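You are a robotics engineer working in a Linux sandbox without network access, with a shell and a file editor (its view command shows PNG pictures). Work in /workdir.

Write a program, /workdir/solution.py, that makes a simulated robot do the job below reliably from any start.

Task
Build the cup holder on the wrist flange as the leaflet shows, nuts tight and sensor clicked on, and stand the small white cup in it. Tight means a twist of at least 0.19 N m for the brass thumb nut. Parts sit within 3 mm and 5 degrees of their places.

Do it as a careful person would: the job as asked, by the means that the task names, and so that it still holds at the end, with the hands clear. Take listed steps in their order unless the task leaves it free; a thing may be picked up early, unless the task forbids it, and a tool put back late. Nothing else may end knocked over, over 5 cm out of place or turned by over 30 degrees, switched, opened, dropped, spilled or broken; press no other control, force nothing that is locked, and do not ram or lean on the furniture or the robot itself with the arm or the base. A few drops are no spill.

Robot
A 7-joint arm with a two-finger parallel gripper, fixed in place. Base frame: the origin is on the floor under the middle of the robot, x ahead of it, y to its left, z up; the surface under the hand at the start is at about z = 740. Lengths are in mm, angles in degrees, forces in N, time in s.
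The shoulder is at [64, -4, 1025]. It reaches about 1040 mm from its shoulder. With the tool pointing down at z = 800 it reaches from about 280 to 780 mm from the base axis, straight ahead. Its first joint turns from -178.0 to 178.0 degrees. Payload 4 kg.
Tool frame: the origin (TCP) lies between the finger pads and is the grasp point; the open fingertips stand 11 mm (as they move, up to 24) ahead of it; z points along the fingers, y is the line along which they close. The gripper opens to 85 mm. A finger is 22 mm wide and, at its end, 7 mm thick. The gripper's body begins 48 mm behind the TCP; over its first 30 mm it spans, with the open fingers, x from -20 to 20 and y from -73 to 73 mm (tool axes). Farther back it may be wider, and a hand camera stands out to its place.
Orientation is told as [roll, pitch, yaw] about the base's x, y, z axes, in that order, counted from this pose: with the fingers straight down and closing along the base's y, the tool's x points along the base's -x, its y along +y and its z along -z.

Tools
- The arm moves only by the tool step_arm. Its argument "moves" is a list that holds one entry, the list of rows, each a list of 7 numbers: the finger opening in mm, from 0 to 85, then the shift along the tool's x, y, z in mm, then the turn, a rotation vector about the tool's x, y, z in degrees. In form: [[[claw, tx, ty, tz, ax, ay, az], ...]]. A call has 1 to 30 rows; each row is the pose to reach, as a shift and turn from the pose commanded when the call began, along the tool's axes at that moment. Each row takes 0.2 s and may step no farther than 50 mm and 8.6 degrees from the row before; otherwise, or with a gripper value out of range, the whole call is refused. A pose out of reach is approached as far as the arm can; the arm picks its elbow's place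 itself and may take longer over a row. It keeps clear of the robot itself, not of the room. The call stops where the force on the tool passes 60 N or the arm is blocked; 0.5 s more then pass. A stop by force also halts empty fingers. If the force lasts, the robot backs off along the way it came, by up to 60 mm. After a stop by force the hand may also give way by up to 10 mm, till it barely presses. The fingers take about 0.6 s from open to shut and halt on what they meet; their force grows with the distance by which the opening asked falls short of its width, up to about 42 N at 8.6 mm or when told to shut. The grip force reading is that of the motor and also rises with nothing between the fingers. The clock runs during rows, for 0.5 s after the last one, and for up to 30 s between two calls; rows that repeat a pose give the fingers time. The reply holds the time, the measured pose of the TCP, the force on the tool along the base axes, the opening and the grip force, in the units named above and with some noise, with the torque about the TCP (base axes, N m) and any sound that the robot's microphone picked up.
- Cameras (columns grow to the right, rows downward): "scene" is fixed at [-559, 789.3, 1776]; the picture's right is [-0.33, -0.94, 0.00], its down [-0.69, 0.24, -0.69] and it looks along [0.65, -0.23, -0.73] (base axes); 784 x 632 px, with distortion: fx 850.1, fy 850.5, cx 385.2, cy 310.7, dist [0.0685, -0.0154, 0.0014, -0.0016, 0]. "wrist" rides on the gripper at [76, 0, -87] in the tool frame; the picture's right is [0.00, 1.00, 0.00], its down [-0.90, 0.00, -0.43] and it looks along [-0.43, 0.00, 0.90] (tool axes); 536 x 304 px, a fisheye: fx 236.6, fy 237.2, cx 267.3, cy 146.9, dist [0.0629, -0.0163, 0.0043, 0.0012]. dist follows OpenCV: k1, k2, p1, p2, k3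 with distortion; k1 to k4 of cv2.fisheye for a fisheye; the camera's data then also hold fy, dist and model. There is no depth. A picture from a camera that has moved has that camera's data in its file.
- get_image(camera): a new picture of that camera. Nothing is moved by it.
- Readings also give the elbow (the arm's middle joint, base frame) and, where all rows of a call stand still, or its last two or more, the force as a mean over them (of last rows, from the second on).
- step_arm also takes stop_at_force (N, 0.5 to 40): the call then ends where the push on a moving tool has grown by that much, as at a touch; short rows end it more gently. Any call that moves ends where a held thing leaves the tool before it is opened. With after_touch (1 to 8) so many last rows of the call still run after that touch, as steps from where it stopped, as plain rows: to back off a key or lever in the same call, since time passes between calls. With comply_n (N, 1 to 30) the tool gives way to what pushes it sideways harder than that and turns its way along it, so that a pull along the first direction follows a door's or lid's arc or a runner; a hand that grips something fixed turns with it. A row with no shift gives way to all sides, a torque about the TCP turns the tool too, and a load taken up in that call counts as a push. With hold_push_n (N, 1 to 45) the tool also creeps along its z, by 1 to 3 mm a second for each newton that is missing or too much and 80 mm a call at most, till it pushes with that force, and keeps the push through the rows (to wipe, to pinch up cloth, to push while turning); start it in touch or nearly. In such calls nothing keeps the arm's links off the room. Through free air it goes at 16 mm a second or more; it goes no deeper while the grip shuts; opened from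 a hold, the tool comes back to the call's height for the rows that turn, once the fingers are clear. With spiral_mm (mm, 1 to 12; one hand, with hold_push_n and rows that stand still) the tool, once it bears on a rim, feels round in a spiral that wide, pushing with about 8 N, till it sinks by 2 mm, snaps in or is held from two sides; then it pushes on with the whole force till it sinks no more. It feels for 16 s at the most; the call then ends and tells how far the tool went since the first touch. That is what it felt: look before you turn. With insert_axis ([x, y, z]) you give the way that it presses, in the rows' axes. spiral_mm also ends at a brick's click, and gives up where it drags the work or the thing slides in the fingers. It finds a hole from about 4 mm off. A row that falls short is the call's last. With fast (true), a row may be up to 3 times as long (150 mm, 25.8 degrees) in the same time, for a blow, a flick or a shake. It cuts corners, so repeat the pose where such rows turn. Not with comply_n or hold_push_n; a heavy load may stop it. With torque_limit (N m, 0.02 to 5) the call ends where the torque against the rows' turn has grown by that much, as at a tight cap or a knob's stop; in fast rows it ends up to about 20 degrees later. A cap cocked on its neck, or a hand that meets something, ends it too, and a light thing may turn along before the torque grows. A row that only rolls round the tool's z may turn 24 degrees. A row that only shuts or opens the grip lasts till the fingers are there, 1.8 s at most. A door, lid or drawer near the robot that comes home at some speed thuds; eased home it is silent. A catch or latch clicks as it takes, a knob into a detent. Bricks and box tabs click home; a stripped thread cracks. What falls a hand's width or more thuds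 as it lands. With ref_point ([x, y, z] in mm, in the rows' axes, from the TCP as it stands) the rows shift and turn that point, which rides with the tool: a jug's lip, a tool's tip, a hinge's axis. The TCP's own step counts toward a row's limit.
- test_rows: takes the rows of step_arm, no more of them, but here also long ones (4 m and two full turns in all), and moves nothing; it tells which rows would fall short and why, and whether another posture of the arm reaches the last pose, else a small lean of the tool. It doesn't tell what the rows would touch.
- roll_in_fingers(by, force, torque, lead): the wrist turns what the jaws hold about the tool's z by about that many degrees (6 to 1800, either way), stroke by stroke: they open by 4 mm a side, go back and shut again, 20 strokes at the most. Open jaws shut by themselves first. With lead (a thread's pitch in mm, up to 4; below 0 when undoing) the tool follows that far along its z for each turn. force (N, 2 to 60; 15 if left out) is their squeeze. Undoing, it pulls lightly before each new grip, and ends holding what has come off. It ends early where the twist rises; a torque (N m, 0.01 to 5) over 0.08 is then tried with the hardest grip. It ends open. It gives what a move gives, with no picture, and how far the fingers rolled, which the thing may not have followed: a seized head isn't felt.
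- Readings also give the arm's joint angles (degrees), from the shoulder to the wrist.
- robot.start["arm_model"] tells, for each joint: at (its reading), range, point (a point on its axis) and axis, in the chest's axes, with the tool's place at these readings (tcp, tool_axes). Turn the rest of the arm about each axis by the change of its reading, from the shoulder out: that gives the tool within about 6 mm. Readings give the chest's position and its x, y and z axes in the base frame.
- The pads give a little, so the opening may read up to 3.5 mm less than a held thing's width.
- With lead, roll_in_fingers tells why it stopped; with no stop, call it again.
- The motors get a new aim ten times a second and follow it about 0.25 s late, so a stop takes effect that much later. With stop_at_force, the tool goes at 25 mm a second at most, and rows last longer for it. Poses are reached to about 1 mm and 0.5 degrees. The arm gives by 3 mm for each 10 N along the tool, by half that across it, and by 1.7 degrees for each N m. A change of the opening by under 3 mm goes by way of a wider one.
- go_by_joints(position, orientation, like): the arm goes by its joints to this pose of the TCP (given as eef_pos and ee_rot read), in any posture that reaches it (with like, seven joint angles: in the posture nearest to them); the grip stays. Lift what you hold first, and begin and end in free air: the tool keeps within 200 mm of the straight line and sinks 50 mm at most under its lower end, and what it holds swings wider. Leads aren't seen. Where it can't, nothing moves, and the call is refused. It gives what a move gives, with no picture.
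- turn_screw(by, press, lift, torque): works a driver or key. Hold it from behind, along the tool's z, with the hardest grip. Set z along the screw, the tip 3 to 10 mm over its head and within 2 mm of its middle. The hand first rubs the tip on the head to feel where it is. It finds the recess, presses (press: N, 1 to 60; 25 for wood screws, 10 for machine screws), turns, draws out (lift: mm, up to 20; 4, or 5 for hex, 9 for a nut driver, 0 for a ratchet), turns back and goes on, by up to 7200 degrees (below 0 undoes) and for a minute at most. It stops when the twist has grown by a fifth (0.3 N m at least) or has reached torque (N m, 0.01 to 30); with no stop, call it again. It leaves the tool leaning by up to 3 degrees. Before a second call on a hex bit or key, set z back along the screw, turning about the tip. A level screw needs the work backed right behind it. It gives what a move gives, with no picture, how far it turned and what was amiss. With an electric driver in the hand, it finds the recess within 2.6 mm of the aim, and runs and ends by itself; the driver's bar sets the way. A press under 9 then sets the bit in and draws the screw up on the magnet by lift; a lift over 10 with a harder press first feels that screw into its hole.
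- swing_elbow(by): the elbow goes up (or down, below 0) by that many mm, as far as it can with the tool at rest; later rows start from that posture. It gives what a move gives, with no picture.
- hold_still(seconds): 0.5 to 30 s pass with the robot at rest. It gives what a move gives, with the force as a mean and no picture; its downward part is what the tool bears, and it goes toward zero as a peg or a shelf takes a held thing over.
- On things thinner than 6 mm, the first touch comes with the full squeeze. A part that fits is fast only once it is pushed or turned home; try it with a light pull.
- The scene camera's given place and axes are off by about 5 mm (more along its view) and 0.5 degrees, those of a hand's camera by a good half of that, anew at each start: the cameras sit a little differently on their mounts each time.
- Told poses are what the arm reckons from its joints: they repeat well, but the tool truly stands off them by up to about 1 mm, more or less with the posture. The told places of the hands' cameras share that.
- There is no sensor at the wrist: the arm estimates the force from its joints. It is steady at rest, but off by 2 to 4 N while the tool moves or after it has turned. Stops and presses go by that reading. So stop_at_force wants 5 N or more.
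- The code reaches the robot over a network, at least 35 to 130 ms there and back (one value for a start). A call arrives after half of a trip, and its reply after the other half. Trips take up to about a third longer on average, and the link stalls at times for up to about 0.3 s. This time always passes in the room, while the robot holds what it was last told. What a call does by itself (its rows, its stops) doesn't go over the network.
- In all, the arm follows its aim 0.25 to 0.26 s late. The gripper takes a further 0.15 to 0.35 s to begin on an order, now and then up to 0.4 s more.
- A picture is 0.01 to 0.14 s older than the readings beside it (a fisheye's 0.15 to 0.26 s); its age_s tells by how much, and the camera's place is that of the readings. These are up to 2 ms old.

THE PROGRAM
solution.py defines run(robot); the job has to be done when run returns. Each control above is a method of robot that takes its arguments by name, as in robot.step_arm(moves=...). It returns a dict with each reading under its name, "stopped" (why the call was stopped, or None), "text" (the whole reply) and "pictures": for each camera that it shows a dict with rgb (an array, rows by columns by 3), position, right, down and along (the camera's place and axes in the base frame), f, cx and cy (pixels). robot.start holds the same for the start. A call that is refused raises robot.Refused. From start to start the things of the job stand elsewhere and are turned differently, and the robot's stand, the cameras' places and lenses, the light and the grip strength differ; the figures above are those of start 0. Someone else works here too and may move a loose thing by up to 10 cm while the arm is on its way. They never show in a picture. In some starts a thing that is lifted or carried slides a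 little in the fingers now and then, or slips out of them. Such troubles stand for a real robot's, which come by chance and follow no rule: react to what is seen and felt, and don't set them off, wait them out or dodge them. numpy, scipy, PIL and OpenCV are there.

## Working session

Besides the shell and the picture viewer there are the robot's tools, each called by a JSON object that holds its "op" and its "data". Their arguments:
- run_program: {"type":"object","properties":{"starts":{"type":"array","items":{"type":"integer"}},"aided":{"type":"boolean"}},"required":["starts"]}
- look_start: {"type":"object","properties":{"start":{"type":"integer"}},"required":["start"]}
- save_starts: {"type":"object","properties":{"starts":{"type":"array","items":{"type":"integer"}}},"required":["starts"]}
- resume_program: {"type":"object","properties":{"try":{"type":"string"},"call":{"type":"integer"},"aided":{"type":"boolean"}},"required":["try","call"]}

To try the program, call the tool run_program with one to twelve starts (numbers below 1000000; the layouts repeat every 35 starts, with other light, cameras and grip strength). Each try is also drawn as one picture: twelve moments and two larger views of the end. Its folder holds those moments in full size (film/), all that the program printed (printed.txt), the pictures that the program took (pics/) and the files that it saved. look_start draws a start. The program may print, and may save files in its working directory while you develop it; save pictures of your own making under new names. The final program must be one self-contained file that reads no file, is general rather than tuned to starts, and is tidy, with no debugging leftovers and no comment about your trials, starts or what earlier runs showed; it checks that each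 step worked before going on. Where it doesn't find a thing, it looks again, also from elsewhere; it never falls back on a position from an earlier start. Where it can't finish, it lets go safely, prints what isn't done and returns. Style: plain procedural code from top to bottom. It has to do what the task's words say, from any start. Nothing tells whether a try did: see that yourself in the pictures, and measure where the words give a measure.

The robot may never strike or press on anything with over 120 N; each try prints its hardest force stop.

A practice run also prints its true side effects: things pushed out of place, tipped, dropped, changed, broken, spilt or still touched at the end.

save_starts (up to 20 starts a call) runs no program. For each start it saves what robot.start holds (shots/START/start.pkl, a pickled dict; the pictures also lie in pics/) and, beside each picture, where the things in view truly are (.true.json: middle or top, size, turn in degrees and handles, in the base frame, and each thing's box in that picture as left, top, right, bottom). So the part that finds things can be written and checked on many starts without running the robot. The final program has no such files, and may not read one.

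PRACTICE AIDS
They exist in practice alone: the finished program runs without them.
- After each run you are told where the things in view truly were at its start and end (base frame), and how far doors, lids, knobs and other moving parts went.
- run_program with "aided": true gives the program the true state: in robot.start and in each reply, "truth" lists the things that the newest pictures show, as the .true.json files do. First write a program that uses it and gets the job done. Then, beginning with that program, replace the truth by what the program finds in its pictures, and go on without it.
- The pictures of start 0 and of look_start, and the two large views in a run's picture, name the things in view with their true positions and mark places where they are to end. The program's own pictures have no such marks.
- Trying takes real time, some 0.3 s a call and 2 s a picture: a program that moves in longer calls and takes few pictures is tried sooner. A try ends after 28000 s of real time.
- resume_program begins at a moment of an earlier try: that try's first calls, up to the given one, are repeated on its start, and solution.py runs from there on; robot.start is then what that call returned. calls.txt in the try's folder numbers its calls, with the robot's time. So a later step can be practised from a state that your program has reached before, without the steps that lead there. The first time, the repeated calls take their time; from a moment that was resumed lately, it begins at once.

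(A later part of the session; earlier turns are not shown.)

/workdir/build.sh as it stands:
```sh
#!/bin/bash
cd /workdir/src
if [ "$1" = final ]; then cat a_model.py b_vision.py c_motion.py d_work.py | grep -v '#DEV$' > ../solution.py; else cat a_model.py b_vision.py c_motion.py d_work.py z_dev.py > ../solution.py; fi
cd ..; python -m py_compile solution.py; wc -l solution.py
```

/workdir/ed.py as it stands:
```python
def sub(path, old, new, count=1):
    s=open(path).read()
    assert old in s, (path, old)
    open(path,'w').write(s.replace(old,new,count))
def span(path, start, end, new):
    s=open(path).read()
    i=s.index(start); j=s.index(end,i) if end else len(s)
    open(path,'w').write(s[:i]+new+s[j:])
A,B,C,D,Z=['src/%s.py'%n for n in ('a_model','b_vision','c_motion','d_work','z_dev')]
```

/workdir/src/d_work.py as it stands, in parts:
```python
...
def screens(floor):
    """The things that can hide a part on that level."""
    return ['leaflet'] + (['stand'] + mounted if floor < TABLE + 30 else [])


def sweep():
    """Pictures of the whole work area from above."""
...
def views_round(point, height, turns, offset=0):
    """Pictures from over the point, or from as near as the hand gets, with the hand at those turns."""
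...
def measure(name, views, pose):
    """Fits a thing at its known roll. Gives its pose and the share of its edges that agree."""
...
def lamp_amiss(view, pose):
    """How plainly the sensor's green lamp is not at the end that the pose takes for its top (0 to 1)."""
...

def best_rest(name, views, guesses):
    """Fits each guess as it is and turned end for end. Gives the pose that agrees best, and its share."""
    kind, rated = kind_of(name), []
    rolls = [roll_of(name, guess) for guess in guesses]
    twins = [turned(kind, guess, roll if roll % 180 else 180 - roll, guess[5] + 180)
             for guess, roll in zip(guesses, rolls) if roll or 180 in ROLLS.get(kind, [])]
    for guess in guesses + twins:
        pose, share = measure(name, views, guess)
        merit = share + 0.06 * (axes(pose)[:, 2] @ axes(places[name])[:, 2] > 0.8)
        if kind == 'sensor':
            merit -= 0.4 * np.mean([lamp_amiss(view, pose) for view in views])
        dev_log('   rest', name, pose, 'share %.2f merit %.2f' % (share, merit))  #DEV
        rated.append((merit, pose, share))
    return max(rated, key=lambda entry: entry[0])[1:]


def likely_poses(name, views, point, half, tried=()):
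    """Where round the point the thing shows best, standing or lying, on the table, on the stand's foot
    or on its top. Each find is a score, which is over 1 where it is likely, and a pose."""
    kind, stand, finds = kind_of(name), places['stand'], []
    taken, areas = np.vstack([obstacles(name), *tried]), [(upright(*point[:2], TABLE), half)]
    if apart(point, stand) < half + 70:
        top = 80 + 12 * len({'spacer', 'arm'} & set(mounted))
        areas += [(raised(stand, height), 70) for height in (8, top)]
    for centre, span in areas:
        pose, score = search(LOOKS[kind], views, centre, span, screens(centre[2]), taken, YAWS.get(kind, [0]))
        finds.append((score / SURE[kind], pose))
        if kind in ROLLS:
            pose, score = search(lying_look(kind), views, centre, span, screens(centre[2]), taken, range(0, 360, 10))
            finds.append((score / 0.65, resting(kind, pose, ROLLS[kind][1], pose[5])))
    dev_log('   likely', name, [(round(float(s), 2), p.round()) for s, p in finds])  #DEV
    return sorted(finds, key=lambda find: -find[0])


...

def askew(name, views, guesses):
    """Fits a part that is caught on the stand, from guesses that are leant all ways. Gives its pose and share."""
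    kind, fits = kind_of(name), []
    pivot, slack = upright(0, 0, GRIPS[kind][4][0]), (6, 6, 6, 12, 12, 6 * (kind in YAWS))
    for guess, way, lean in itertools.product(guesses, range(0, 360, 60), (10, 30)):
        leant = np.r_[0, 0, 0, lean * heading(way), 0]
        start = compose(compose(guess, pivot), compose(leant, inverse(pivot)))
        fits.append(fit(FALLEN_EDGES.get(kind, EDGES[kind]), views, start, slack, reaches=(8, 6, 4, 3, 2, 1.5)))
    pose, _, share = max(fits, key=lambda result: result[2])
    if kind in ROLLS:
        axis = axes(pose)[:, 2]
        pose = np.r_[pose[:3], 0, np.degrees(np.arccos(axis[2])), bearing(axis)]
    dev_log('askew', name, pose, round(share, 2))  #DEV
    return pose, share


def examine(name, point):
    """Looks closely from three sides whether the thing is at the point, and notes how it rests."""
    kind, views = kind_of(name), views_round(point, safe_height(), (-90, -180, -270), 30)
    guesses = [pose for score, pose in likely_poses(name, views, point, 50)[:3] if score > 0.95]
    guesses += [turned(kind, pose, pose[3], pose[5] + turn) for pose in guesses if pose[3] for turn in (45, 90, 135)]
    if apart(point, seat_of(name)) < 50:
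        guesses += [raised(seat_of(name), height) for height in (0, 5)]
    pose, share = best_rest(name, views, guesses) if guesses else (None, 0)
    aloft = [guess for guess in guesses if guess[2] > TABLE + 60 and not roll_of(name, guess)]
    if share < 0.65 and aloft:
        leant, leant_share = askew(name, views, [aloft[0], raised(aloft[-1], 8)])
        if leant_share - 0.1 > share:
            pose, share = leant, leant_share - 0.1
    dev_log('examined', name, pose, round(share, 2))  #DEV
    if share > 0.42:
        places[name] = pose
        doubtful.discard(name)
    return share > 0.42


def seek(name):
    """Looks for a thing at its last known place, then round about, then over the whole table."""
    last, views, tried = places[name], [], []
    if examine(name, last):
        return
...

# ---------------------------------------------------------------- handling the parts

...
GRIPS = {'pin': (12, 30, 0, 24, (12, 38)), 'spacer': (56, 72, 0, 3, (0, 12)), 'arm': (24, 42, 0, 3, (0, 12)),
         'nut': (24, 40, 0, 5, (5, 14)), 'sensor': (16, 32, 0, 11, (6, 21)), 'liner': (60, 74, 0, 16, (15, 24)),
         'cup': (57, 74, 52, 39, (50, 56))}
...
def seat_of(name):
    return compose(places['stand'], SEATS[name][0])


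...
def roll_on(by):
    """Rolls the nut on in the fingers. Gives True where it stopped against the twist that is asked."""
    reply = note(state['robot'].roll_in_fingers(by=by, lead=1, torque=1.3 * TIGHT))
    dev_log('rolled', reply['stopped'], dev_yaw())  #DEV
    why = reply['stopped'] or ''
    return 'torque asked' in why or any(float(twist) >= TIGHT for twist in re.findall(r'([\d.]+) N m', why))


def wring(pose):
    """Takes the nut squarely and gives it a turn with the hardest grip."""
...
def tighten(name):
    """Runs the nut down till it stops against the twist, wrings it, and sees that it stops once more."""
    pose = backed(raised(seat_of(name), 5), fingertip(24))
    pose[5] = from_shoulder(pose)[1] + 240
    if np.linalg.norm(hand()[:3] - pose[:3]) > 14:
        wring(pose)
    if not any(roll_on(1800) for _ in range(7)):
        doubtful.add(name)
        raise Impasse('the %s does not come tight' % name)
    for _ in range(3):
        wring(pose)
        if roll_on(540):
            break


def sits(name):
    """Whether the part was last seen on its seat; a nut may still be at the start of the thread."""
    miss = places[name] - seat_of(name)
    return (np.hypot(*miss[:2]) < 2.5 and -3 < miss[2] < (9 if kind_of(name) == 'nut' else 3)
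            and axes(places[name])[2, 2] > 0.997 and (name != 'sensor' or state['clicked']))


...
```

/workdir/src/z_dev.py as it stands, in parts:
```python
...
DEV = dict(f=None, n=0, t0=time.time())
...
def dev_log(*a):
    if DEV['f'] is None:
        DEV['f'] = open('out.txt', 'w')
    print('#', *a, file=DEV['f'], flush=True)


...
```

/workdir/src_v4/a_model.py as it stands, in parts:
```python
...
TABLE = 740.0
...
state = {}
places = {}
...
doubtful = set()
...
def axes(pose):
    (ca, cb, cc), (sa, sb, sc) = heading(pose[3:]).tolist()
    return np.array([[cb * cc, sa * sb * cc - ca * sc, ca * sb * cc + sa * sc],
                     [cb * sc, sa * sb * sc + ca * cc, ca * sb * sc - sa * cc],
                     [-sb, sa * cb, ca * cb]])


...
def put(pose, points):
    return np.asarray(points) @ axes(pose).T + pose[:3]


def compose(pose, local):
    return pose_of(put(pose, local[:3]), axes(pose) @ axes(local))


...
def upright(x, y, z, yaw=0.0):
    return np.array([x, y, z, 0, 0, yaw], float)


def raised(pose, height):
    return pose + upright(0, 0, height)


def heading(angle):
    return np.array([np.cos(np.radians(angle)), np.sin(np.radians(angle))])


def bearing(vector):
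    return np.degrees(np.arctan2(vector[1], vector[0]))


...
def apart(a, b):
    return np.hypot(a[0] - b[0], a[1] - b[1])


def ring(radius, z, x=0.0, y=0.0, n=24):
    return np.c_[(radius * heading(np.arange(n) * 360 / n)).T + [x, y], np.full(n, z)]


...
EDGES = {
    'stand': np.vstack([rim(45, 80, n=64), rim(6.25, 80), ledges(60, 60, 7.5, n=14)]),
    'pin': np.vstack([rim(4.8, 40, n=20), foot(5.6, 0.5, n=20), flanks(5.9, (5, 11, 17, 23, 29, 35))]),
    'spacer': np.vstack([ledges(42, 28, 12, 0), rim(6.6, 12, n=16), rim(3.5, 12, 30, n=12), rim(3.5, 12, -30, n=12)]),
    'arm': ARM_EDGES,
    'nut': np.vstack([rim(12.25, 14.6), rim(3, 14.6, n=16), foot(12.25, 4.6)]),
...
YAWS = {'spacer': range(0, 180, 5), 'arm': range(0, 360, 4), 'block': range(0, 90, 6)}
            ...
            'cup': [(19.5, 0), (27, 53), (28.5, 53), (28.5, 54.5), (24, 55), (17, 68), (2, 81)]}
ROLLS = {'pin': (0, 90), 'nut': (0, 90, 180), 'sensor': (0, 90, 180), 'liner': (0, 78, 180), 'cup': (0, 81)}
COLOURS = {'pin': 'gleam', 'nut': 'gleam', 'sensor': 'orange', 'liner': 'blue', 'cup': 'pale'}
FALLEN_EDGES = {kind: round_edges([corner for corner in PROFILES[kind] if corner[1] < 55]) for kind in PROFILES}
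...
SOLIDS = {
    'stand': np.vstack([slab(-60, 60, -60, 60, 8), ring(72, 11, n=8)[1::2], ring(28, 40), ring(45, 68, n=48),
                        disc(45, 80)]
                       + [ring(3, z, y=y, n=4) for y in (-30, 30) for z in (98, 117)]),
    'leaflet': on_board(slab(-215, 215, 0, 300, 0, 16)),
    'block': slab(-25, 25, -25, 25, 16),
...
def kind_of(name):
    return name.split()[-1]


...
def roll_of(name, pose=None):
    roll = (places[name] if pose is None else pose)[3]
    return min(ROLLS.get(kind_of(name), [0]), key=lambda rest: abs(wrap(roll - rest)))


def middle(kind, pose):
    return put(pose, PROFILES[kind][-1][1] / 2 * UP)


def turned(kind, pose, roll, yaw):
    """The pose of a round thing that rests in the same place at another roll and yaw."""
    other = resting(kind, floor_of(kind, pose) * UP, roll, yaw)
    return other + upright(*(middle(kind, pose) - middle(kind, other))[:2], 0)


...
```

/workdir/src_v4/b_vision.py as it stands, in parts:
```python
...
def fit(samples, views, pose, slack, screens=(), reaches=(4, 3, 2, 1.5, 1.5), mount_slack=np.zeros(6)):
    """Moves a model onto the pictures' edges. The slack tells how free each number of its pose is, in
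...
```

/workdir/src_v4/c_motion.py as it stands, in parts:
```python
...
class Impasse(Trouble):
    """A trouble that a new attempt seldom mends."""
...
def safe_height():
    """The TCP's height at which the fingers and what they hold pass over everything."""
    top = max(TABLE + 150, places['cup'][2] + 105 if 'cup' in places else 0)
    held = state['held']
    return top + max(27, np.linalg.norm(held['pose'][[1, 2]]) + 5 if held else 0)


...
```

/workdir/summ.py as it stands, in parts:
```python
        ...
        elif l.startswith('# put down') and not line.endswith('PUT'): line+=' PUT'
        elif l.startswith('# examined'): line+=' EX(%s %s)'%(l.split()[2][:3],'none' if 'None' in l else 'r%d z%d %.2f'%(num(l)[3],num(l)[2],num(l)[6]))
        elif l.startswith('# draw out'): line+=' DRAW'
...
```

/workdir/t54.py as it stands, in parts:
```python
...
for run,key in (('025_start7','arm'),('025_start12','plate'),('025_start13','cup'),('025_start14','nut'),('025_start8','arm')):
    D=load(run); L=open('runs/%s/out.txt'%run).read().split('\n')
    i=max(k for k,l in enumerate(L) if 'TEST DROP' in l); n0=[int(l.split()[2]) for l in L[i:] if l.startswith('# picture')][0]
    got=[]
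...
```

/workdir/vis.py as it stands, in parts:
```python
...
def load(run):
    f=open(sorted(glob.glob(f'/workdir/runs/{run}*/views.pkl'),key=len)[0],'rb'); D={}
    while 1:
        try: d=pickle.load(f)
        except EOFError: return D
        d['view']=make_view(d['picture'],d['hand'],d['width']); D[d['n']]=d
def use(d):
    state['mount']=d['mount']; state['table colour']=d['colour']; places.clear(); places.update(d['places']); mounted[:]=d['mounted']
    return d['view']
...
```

```bash
cd /workdir && cat > /tmp/e.py <<'E'
from ed import *
sub(A,"'cup': (0, 81)}","'cup': (0, 81, 131)}")
span(D,'def best_rest(','def likely_poses','''def best_rest(name, views, guesses):
    """Fits each guess as it is and turned end for end. Gives the pose that agrees best, and its share."""
    kind, rated, twins = kind_of(name), [], []
    for guess, other, turn in itertools.product(guesses, ROLLS.get(kind, []), (0, 180)):
        roll = roll_of(name, guess)
        if (roll % 180 and other % 180 and (other != roll or turn)) or (roll + other == turn == 180):
            twins.append(turned(kind, guess, other, guess[5] + turn))
    for guess in guesses + twins:
        pose, share = measure(name, views, guess)
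        merit = share + 0.06 * (axes(pose)[:, 2] @ axes(places[name])[:, 2] > 0.8)
        if kind == 'sensor':
            merit -= 0.4 * np.mean([lamp_amiss(view, pose) for view in views])
        dev_log('   rest', name, pose, 'share %.2f merit %.2f' % (share, merit))  #DEV
        rated.append((merit, pose, share))
    return max(rated, key=lambda entry: entry[0])[1:]


''')
span(D,'def askew(','# ---------------------------------------------------------------- handling','''def askew(name, views, guesses):
    """Fits a part that leans on something, from guesses that are leant all ways. Gives its pose and share."""
    kind, fits = kind_of(name), []
    pivot, slack = upright(0, 0, GRIPS[kind][4][0]), (6, 6, 6, 12, 12, 6 * (kind in YAWS))
    for guess, way, lean in itertools.product(guesses, range(0, 360, 60), (10, 30)):
        start = compose(compose(raised(guess, 8), pivot), compose(np.r_[0, 0, 0, lean * heading(way), 0], -pivot))
        fits.append(fit(FALLEN_EDGES.get(kind, EDGES[kind]), views, start, slack, screens(guess[2]),
                        (8, 6, 4, 3, 2, 1.5)))
    pose, _, share = max(fits, key=lambda result: result[2])
    if kind in ROLLS:
        lean, way = np.degrees(np.arccos(axes(pose)[2, 2])), bearing(axes(pose)[:, 2])
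        pose[3:] = (0, lean, way) if lean < 55 else (lean, 0, way + 90)
    dev_log('askew', name, pose, round(share, 2))  #DEV
    return pose, share - 0.15


def examine(name, point):
    """Looks closely from three sides whether the thing is at the point, and notes how it rests."""
    kind, views = kind_of(name), views_round(point, safe_height(), (-90, -180, -270), 30)
    finds = [pose for score, pose in likely_poses(name, views, point, 50)[:3] if score > 0.7]
    seats = [raised(seat_of(name), height) for height in (0, 5) if apart(point, seat_of(name)) < 50]
    swung = [turned(kind, pose, pose[3], pose[5] + turn) for pose in finds if pose[3] for turn in (45, 90, 135)]
    pose, share = best_rest(name, views, finds + swung + seats) if finds or seats else (None, 0)
    if finds and share < 0.6:
        pose, share = max((pose, share), askew(name, views, [pose, finds[0]] + seats[1:]), key=lambda fitted: fitted[1])
    dev_log('examined', name, pose, round(share, 2))  #DEV
    if share > 0.45:
        places[name] = pose
        doubtful.discard(name)
    return share > 0.45


def seek(name):
    """Looks for a thing at its last known place, then round about, then over the whole table."""
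    last, views, tried = places[name], [], []
    if examine(name, last):
        return
    for centre, half in ((last, 220), (places['stand'], 520)):
        views += views_round(centre, TABLE + 280, (-90, -180, -270)) + (sweep() if views else [])
        for some in [views] * 3 + [[view] for view in views]:
            score, guess = likely_poses(name, some, centre, half, tried)[0]
            if score > (0.75 if len(some) > 1 else 1) and len(tried) < 10:
                if examine(name, guess):
                    return
                tried.append(put(guess, np.vstack([SOLIDS[kind_of(name)], ring(12, 8)])))
    raise Impasse('the %s is not in sight' % name)


''')
span(D,"    if not any(roll_on(1800) for _ in range(7)):","def sits(name):",'''    stops = any(roll_on(1800) for _ in range(4))
    for _ in range(4):
        wring(pose)
        stops += roll_on(720)
        if stops == 2:
            break
    if not stops:
        doubtful.add(name)
        raise Impasse('the %s does not come tight' % name)


''')
E
python /tmp/e.py; ./build.sh; cat > t43.py <<'E'
from vis import *
import time
LOG=[]
S.dev_log=lambda *a:LOG.append(a)
for run in sys.argv[1:]:
    D=load(run); pics=[]; seen={}
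    for l in open(glob.glob('runs/%s/out.txt'%run)[0]):
        if l.startswith('# picture'): pics.append(int(l.split()[2]))
        if 'TEST DROP' in l or 'slipped' in l: seen={}
        if l.startswith('# examined'):
            name=l[11:].split(' [')[0].split(' None')[0]; k=kind_of(name); ds=[D[n] for n in pics[-3:]]
            point=np.mean([d['hand'][:2]+30*heading(d['hand'][5]) for d in ds],axis=0)
            if any(apart(point,p)<15 for p in seen.get(name,[])) or len(seen.get(name,[]))>4: continue
            seen.setdefault(name,[]).append(point)
            use(ds[-1]); state['held']=None; places.setdefault(name,upright(*point,740)); LOG.clear(); t0=time.time()
            state.update(shoulder=np.array([64.,-4,1025]),aim=ds[-1]['hand'])
            S.views_round=lambda *a:[d['view'] for d in ds]
            ok=examine(name,upright(*point,740)); q=places[name]
            ts=[t for d in ds for t in d['truth'] or [] if t['name'].endswith({'spacer':'plate'}.get(k,k)) and apart(t['centre'],point)<110]
            t=min(ts,key=lambda t:apart(t['centre'],q)) if ts else None
            c=middle(k,q) if k in ROLLS else put(q,[49.5,0,10] if k=='arm' else [0,0,6]); tilt=np.degrees(np.arccos(axes(q)[2,2]))
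            good=(ok and t and (abs(tilt-t['tilt'])<8 or k in('pin','spacer') and abs(180-tilt-t['tilt'])<8) and np.linalg.norm(c-t['centre'])<3.5)
            R=sorted([(a[3].split()[-1],a[3].split()[1],abs(a[2][3]),a[2][2]) for a in LOG if a[0]=='   rest'],reverse=True)
            print('ok ' if good else 'BAD' if ok else 'none',run[4:],pics[-1],k,'true',t and ([int(x) for x in t['centre']],t['tilt'],round(apart(t['centre'],point))),'got',(c.round(1).tolist(),round(tilt)) if ok else None,'|',[s for a in LOG if a[0]=='   likely' for s,p in a[2]],' '.join('[%d z%d %s]'%(r[2],r[3],r[1]) for r in R[:2]),['askew %.2f'%a[3] for a in LOG if a[0]=='askew'],'%.0fs'%(time.time()-t0),flush=True)
E
(timeout 560 python t43.py 025_start{12,13,8,7,16,101} > /tmp/a.txt 2>&1 & timeout 560 python t43.py 025_start{0,4,5,1,19} 021_start9 > /tmp/b.txt 2>&1; wait); cat /tmp/a.txt /tmp/b.txt | cut -c1-230; grep -n "likely spacer" runs/025_start12/out.txt | cut -c1-330 | head -12
```

```text
1403 solution.py
ok  start12 19 pin true ([429, 455, 840], 0, 1) got ([428.2, 455.7, 840.7], 0) | [0.08, 0.09, 0.09, 0.33, 1.44, 0.51] [0 z820 0.78] [0 z818 0.23] [] 0s
none start12 29 spacer true ([360, 529, 755], 170, 105) got None | [0.19, 0.36, 0.31] [0 z820 0.31] [0 z823 0.29] [] 0s
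none start12 35 spacer true ([360, 529, 755], 170, 41) got None | [0.6, 0.35, 0.39]  [] 0s
none start12 54 spacer true ([360, 529, 755], 170, 25) got None | [0.56, 0.4, 0.51]  [] 0s
ok  start13 38 nut true ([325, 481, 857], 0, 1) got ([325.2, 481.3, 858.0], 0) | [0.0, 0.13, 0.89, 0.8, 0.83, 1.05] [0 z850 0.97] [0 z840 0.42] [] 1s
ok  start13 44 sensor true ([373, 484, 855], 0, 1) got ([372.7, 484.6, 856.0], 0) | [0.0, 0.0, 0.0, 0.0, 1.78, 1.21] [0 z845 0.85] [90 z852 0.43] [] 1s
ok  start13 53 liner true ([412, 439, 847], 18, 3) got ([412.0, 439.7, 847.7], 18) | [0.0, 0.01, 0.0, 0.0, 1.22, 1.12] [0 z841 0.35] [0 z835 0.34] ['askew 0.78'] 5s
BAD start13 62 cup true ([394, 439, 891], 0, 1) got ([310.8, 497.9, 791.1], 53) | [0.18, 0.45, 0.55, 0.73, 0.76, 0.91] [81 z767 0.56] [131 z805 0.55] ['askew 0.82'] 10s
none start13 68 cup true ([394, 439, 891], 0, 30) got None | [0.21, 0.69, 0.57, 0.86, 0.7, 0.78] [0 z830 0.27] [0 z845 0.24] ['askew 0.38'] 10s
none start13 71 cup true ([304, 359, 771], 131, 32) got None | [0.97, 1.07, 0.37, 0.5, 1.01, 1.08] [131 z797 0.32] [81 z759 0.32] ['askew 0.45'] 8s
none start13 74 cup true None got None | [0.06, 0.63, 0.6, 0.98, 0.7, 0.68] [81 z767 0.35] [131 z805 0.23] ['askew 0.41'] 5s
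none start13 87 cup true None got None | [-0.02, 0.59, 0.4, 0.71, 0.74, 0.82] [0 z844 0.20] [131 z805 0.24] ['askew 0.36'] 7s
ok  start8 16 pin true ([501, 183, 840], 0, 1) got ([499.8, 183.4, 840.7], 0) | [0.0, 0.13, 0.05, 0.7, 1.55, 0.43] [0 z820 0.83] [90 z754 0.33] [] 1s
none start8 26 spacer true None got None | [0.22, 0.42, 0.4] [0 z823 0.26] [0 z820 0.25] [] 0s
ok  start8 32 spacer true ([559, 374, 746], 180, 5) got ([557.6, 373.5, 746.0], 0) | [1.4] [0 z740 0.90] [] 0s
ok  start8 45 arm true ([496, 13, 753], 5, 104) got ([494.7, 13.1, 753.8], 5) | [1.36, 0.5, 0.39] [0 z740 0.53] [0 z833 0.27] ['askew 0.97'] 3s
ok  start8 51 arm true ([494, 13, 753], 5, 49) got ([493.5, 12.8, 753.7], 5) | [1.44, 0.47, 0.38] [0 z740 0.50] ['askew 0.97'] 2s
ok  start7 18 pin true ([403, 431, 826], 90, 14) got ([403.3, 431.6, 826.0], 90) | [0.0, 0.45, 0.0, 0.74, 0.75, 1.37] [90 z826 0.75] [90 z826 0.74] [] 2s
ok  start7 23 pin true ([276, 366, 746], 90, 20) got ([276.3, 366.0, 746.0], 90) | [1.14, 1.45] [90 z746 0.76] [90 z746 0.76] [] 1s
ok  start7 28 pin true ([276, 372, 760], 0, 1) got ([275.7, 372.0, 760.0], 0) | [1.71, 0.52] [0 z740 0.93] [] 0s
none start7 38 spacer true None got None | [0.24, 0.39, 0.69] [0 z818 0.29] [0 z822 0.27] [] 0s
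ok  start7 44 spacer true ([319, 533, 746], 180, 3) got ([318.3, 533.4, 746.0], 0) | [1.26] [0 z740 0.97] [] 0s
none start7 59 arm true ([382, 503, 800], 43, 101) got None | [0.21, 0.34, 0.36] [0 z833 0.27] [0 z833 0.26] [] 0s
ok  start16 36 nut true ([313, 424, 851], 0, 1) got ([312.5, 423.9, 852.3], 0) | [0.01, 0.1, 1.57, 1.13, 1.6, 1.19] [0 z844 0.96] [0 z748 0.33] [] 1s
ok  start16 45 sensor true ([358, 407, 852], 90, 19) got ([356.9, 406.9, 852.0], 90) | [0.0, 0.0, 0.0, 0.0, 1.85, 1.47] [90 z852 0.65] [90 z852 0.66] [] 1s
ok  start16 50 sensor true ([511, 403, 751], 0, 1) got ([511.0, 403.2, 750.8], 0) | [1.94, 1.25] [0 z740 0.95] [90 z748 0.41] [] 1s
none start16 59 liner true ([405, 353, 852], 0, 2) got None | [0.18, 0.75, 0.46, 0.83, 1.21, 1.11] [78 z774 0.37] [0 z840 0.27] ['askew 0.32'] 7s
none start16 68 cup true None got None | [0.14, 0.36, 0.36, 0.79, 0.88, 0.93] [81 z767 0.33] [0 z845 0.19] ['askew 0.47'] 9s
ok  start16 74 cup true ([603, 428, 766], 81, 29) got ([601.2, 428.7, 766.2], 81) | [0.92, 1.16] [81 z759 0.65] [131 z797 0.32] [] 2s
ok  start16 79 cup true ([545, 335, 781], 0, 1) got ([544.9, 335.5, 780.5], 0) | [1.97, 0.77] [0 z740 0.98] [131 z797 0.42] [] 2s
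ok  start101 17 nut true ([701, 73, 747], 0, 1) got ([701.0, 74.5, 747.3], 0) | [1.8, 1.47, 0.44, 0.6, 1.25, 1.07] [0 z740 0.98] [90 z752 0.34] [] 1s
none start101 44 nut true ([686, 205, 851], 0, 62) got None | [0.0, 0.0, 0.01, 0.01, 0.18, 0.44] [0 z844 0.25] [0 z850 0.14] [] 0s
ok  start101 50 nut true ([495, 198, 753], 90, 3) got ([495.4, 198.5, 752.2], 90) | [1.79, 1.53] [90 z752 0.68] [90 z752 0.55] [] 1s
ok  start101 61 nut true ([538, 240, 753], 90, 26) got ([537.6, 240.8, 752.2], 90) | [1.76, 1.52] [90 z752 0.70] [90 z752 0.44] [] 1s
ok  start101 66 nut true ([546, 273, 747], 0, 0) got ([546.0, 274.3, 747.3], 0) | [1.75, 1.47] [0 z740 0.97] [90 z752 0.35] [] 1s
none start101 78 sensor true ([775, 247, 748], 90, 106) got None | [0.0, 0.0, 0.0, 0.0, 0.76, 0.48] [0 z852 0.18] [0 z843 0.16] ['askew 0.25'] 4s
ok  start101 84 sensor true ([775, 247, 748], 90, 68) got ([774.3, 247.9, 748.0], 90) | [0.32, 1.27, 0.0, 0.0, 0.03, 0.02] [90 z748 0.74] [90 z748 0.72] [] 1s
ok  start101 89 sensor true ([577, 319, 748], 90, 13) got ([577.1, 320.0, 748.0], 90) | [2.18, 1.53] [90 z748 0.58] [90 z748 0.46] ['askew 0.69'] 3s
ok  start101 94 sensor true ([562, 324, 751], 0, 1) got ([562.1, 325.0, 750.8], 0) | [2.04, 1.23] [0 z740 0.98] [90 z748 0.43] [] 1s
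ok  start101 111 cup true ([731, 120, 870], 0, 6) got ([730.8, 120.3, 870.2], 0) | [0.43, 0.68, 0.5, 0.8, 0.49, 0.87] [0 z829 0.86] [0 z829 0.86] [] 4s
ok  start0 18 pin true ([261, 557, 760], 0, 1) got ([261.5, 557.0, 760.0], 0) | [1.61, 0.63] [0 z740 0.83] [] 0s
ok  start0 41 nut true ([396, 481, 857], 0, 0) got ([396.0, 481.0, 857.9], 0) | [0.0, 0.11, 0.31, 0.24, 0.63, 1.05] [0 z850 0.98] [0 z840 0.43] [] 1s
none start0 47 sensor true None got None | [0.0, 0.0, 0.0, 0.0, 0.04, 0.05] [0 z842 0.20] [0 z849 0.16] [] 0s
none start0 63 sensor true None got None | [0.0, 0.0]  [] 0s
ok  start0 68 sensor true ([281, 412, 748], 90, 10) got ([281.8, 412.3, 748.0], 90) | [2.2, 1.53] [90 z748 0.71] [90 z748 0.70] [] 1s
ok  start0 73 sensor true ([261, 420, 751], 0, 1) got ([260.9, 419.5, 750.8], 0) | [2.0, 1.27] [0 z740 0.95] [90 z748 0.42] [] 1s
ok  start0 82 liner true ([481, 440, 850], 41, 1) got ([481.0, 440.4, 850.2], 42) | [0.0, 0.0, 0.0, 0.0, 1.13, 1.28] [0 z822 0.33] [0 z831 0.27] ['askew 0.80'] 6s
none start0 91 cup true ([502, 449, 891], 0, 1) got None | [0.2, 0.3, 0.32, 0.71, 0.86, 1.0] [81 z767 0.36] [0 z832 0.30] ['askew 0.37'] 10s
none start0 97 cup true ([502, 449, 891], 0, 58) got None | [0.32, 0.33]  [] 0s
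none start0 100 cup true None got None | [0.09, 0.27, 0.35, 0.72, 0.94, 1.02] [131 z805 0.31] [131 z805 0.26] ['askew 0.33'] 10s
none start0 103 cup true None got None | [0.09, 0.41, 0.47, 0.74, 1.0, 1.0] [81 z767 0.30] [81 z863 0.27] ['askew 0.46'] 8s
ok  start0 116 cup true ([508, 189, 766], 81, 41) got ([508.9, 187.5, 766.2], 81) | [0.82, 1.43] [81 z759 0.63] [131 z797 0.41] [] 2s
ok  start4 27 arm true ([182, 638, 750], 0, 49) got ([181.9, 638.1, 750.0], 0) | [1.54] [0 z740 0.90] [] 0s
none start4 41 nut true ([403, 559, 851], 0, 82) got None | [0.0, 0.09, 1.61, 1.15, 1.15, 0.99] [90 z760 0.35] [0 z748 0.26] ['askew 0.55'] 4s
none start4 47 nut true ([403, 559, 851], 0, 91) got None | [0.0, 0.16, 1.53, 1.06, 0.91, 0.87] [0 z844 0.25] [0 z748 0.25] ['askew 0.45'] 4s
BAD start4 50 nut true ([403, 559, 851], 0, 83) got ([364.0, 472.8, 760.2], 90) | [0.0, 0.16, 1.62, 1.05, 1.4, 0.92] [90 z760 0.56] [90 z760 0.52] ['askew 0.52'] 4s
none start4 53 nut true ([403, 559, 851], 0, 101) got None | [0.0, 0.05, 1.46, 0.92, 0.66, 0.51] [0 z845 0.26] [90 z760 0.20] ['askew 0.34'] 4s
none start4 59 nut true None got None | [0.35, 0.34]  [] 0s
ok  start5 25 arm true ([93, 633, 750], 0, 50) got ([94.6, 633.6, 750.0], 0) | [1.58] [0 z740 0.86] [] 0s
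none start5 39 nut true ([403, 488, 851], 0, 82) got None | [0.0, 0.09, 0.95, 0.67, 0.58, 0.48] [0 z748 0.29] [180 z762 0.28] ['askew 0.41'] 4s
none start5 45 nut true ([403, 488, 851], 0, 95) got None | [0.0, 0.05, 1.16, 0.88, 1.18, 0.92] [0 z748 0.35] [180 z762 0.31] ['askew 0.47'] 3s
none start5 48 nut true ([403, 488, 851], 0, 42) got None | [0.0, 0.11, 0.9, 0.69, 0.72, 0.67] [0 z748 0.33] [0 z845 0.32] ['askew 0.51'] 4s
none start5 51 nut true ([403, 488, 851], 0, 95) got None | [0.0, 0.06, 0.81, 0.56, 0.44, 0.43] [0 z748 0.33] [180 z762 0.30] ['askew 0.42'] 2s
none start5 64 nut true ([403, 488, 851], 0, 61) got None | [0.0, 0.06, 0.3, 0.27, 0.52, 0.41] [0 z842 0.21] [180 z858 0.23] [] 0s
ok  start1 19 spacer true ([165, 565, 746], 0, 2) got ([165.5, 565.4, 746.0], 0) | [1.25] [0 z740 0.88] [] 0s
none start1 42 nut true ([332, 488, 851], 0, 55) got None | [0.0, 0.01, 0.39, 0.4, 0.53, 0.46] [0 z845 0.24] [0 z849 0.17] [] 0s
none start1 58 nut true ([332, 488, 851], 0, 86) got None | [0.0, 0.0, 0.0, 0.01, 1.4, 1.07] [0 z842 0.25] [180 z858 0.29] ['askew 0.36'] 3s
none start1 61 nut true ([332, 488, 851], 0, 40) got None | [0.0, 0.09, 0.27, 0.32, 0.28, 0.4]  [] 0s
none start1 70 nut true ([332, 488, 851], 0, 59) got None | [0.0, 0.0, 0.0, 0.03, 0.56, 0.45] [0 z843 0.21] [0 z847 0.19] [] 0s
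none start19 38 nut true ([438, 453, 851], 0, 56) got None | [0.0, 0.0, 0.04, 0.08, 0.19, 0.38] [0 z844 0.30] [180 z858 0.26] [] 0s
none start19 44 nut true ([438, 453, 851], 0, 91) got None | [0.0, 0.01, 0.36, 0.39, 0.69, 0.64]  [] 0s
none start19 60 nut true ([438, 453, 851], 0, 85) got None | [0.0, 0.0, 0.04, 0.09, 0.16, 0.46] [0 z844 0.31] [0 z846 0.29] [] 0s
ok  start9 31 nut true ([459, 457, 747], 180, 49) got ([460.2, 457.3, 747.3], 180) | [1.98, 1.4, 1.49, 0.89, 1.11, 0.97] [180 z754 0.75] [0 z740 0.49] [] 1s
ok  start9 36 nut true ([459, 457, 747], 180, 3) got ([460.2, 457.5, 747.3], 180) | [1.92, 1.47, 1.39, 0.95, 1.3, 0.96] [180 z754 0.77] [0 z740 0.43] [] 1s
BAD start9 41 nut true None got ([465.4, 253.5, 747.3], 180) | [2.02, 1.41] [180 z754 0.81] [90 z752 0.47] [] 1s
none start9 46 nut true None got None | [0.0, 0.0]  [] 0s
ok  start9 52 nut true ([502, 207, 747], 180, 1) got ([502.7, 207.8, 747.3], 180) | [2.06, 1.41] [180 z754 0.75] [0 z740 0.43] [] 1s
ok  start9 57 nut true ([346, 262, 753], 90, 11) got ([346.8, 262.4, 752.2], 90) | [1.71, 1.52] [90 z752 0.80] [90 z752 0.61] [] 1s
ok  start9 62 nut true ([312, 269, 747], 0, 50) got ([312.4, 270.2, 747.3], 0) | [1.91, 1.46] [0 z740 0.97] [180 z754 0.38] [] 1s
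none start9 67 nut true None got None | [0.0, 0.07, 1.47, 0.82, 1.31, 0.97] [0 z845 0.29] [0 z748 0.23] ['askew 0.35'] 4s
none start9 73 nut true None got None | [0.0, 0.15, 0.7, 0.52, 1.2, 1.05] [90 z856 0.32] [90 z856 0.32] ['askew 0.29'] 3s
none start9 76 nut true ([263, 329, 747], 0, 50) got None | [0.0, 0.18, 0.32, 0.28, 0.49, 0.44]  [] 0s
none start9 79 nut true None got None | [0.0, 0.1, 0.73, 0.56, 0.85, 0.99] [0 z748 0.34] [0 z845 0.31] ['askew 0.50'] 4s
BAD start9 82 nut true None got ([302.2, 453.0, 769.1], 95) | [0.0, 0.16, 1.42, 0.96, 1.13, 0.95] [90 z760 0.32] [90 z760 0.29] ['askew 0.68'] 3s
206:#    likely spacer [(0.2, array([461., 489., 740.,   0.,   0.,  35.])), (0.36, array([471., 477., 748.,   0.,   0.,  55.])), (0.31, array([357., 501., 820.,   0.,   0., 110.]))]
224:#    likely spacer [(0.72, array([383., 540., 740.,   0.,   0., 130.])), (0.19, array([471., 492., 748.,   0.,   0.,  45.])), (0.43, array([393., 501., 820.,   0.,   0.,  10.]))]
225:#    likely spacer [(0.72, array([383., 540., 740.,   0.,   0., 130.])), (0.19, array([471., 492., 748.,   0.,   0.,  45.])), (0.43, array([393., 501., 820.,   0.,   0.,  10.]))]
226:#    likely spacer [(0.72, array([383., 540., 740.,   0.,   0., 130.])), (0.19, array([471., 492., 748.,   0.,   0.,  45.])), (0.43, array([393., 501., 820.,   0.,   0.,  10.]))]
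227:#    likely spacer [(0.92, array([380., 540., 740.,   0.,   0., 135.])), (0.54, array([345., 501., 748.,   0.,   0., 135.])), (0.53, array([351., 501., 820.,   0.,   0.,  55.]))]
228:#    likely spacer [(0.91, array([380., 540., 740.,   0.,   0.,  95.])), (0.24, array([471., 492., 748.,   0.,   0.,  45.])), (0.39, array([453., 444., 820.,   0.,   0.,  45.]))]
229:#    likely spacer [(0.88, array([341., 522., 740.,   0.,   0., 115.])), (0.21, array([486., 501., 748.,   0.,   0.,  50.])), (1.36, array([390., 501., 820.,   0.,   0.,   5.]))]
243:#    likely spacer [(0.61, array([348., 516., 740.,   0.,   0., 135.])), (0.35, array([414., 492., 748.,   0.,   0.,  90.])), (0.39, array([405., 501., 820.,   0.,   0.,  20.]))]
289:#    likely spacer [(0.71, array([384., 540., 740.,   0.,   0., 130.])), (0.25, array([357., 429., 748.,   0.,   0.,  15.])), (0.18, array([456., 444., 820.,   0.,   0.,  45.]))]
290:#    likely spacer [(0.71, array([384., 540., 740.,   0.,   0., 130.])), (0.25, array([357., 429., 748.,   0.,   0.,  15.])), (0.18, array([456., 444., 820.,   0.,   0.,  45.]))]
291:#    likely spacer [(0.71, array([384., 540., 740.,   0.,   0., 130.])), (0.25, array([357., 429., 748.,   0.,   0.,  15.])), (0.18, array([456., 444., 820.,   0.,   0.,  45.]))]
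292:#    likely spacer [(0.94, array([378., 540., 740.,   0.,   0., 135.])), (0.28, array([363., 501., 748.,   0.,   0.,   0.])), (0.4, array([471., 483., 820.,   0.,   0., 135.]))]
```

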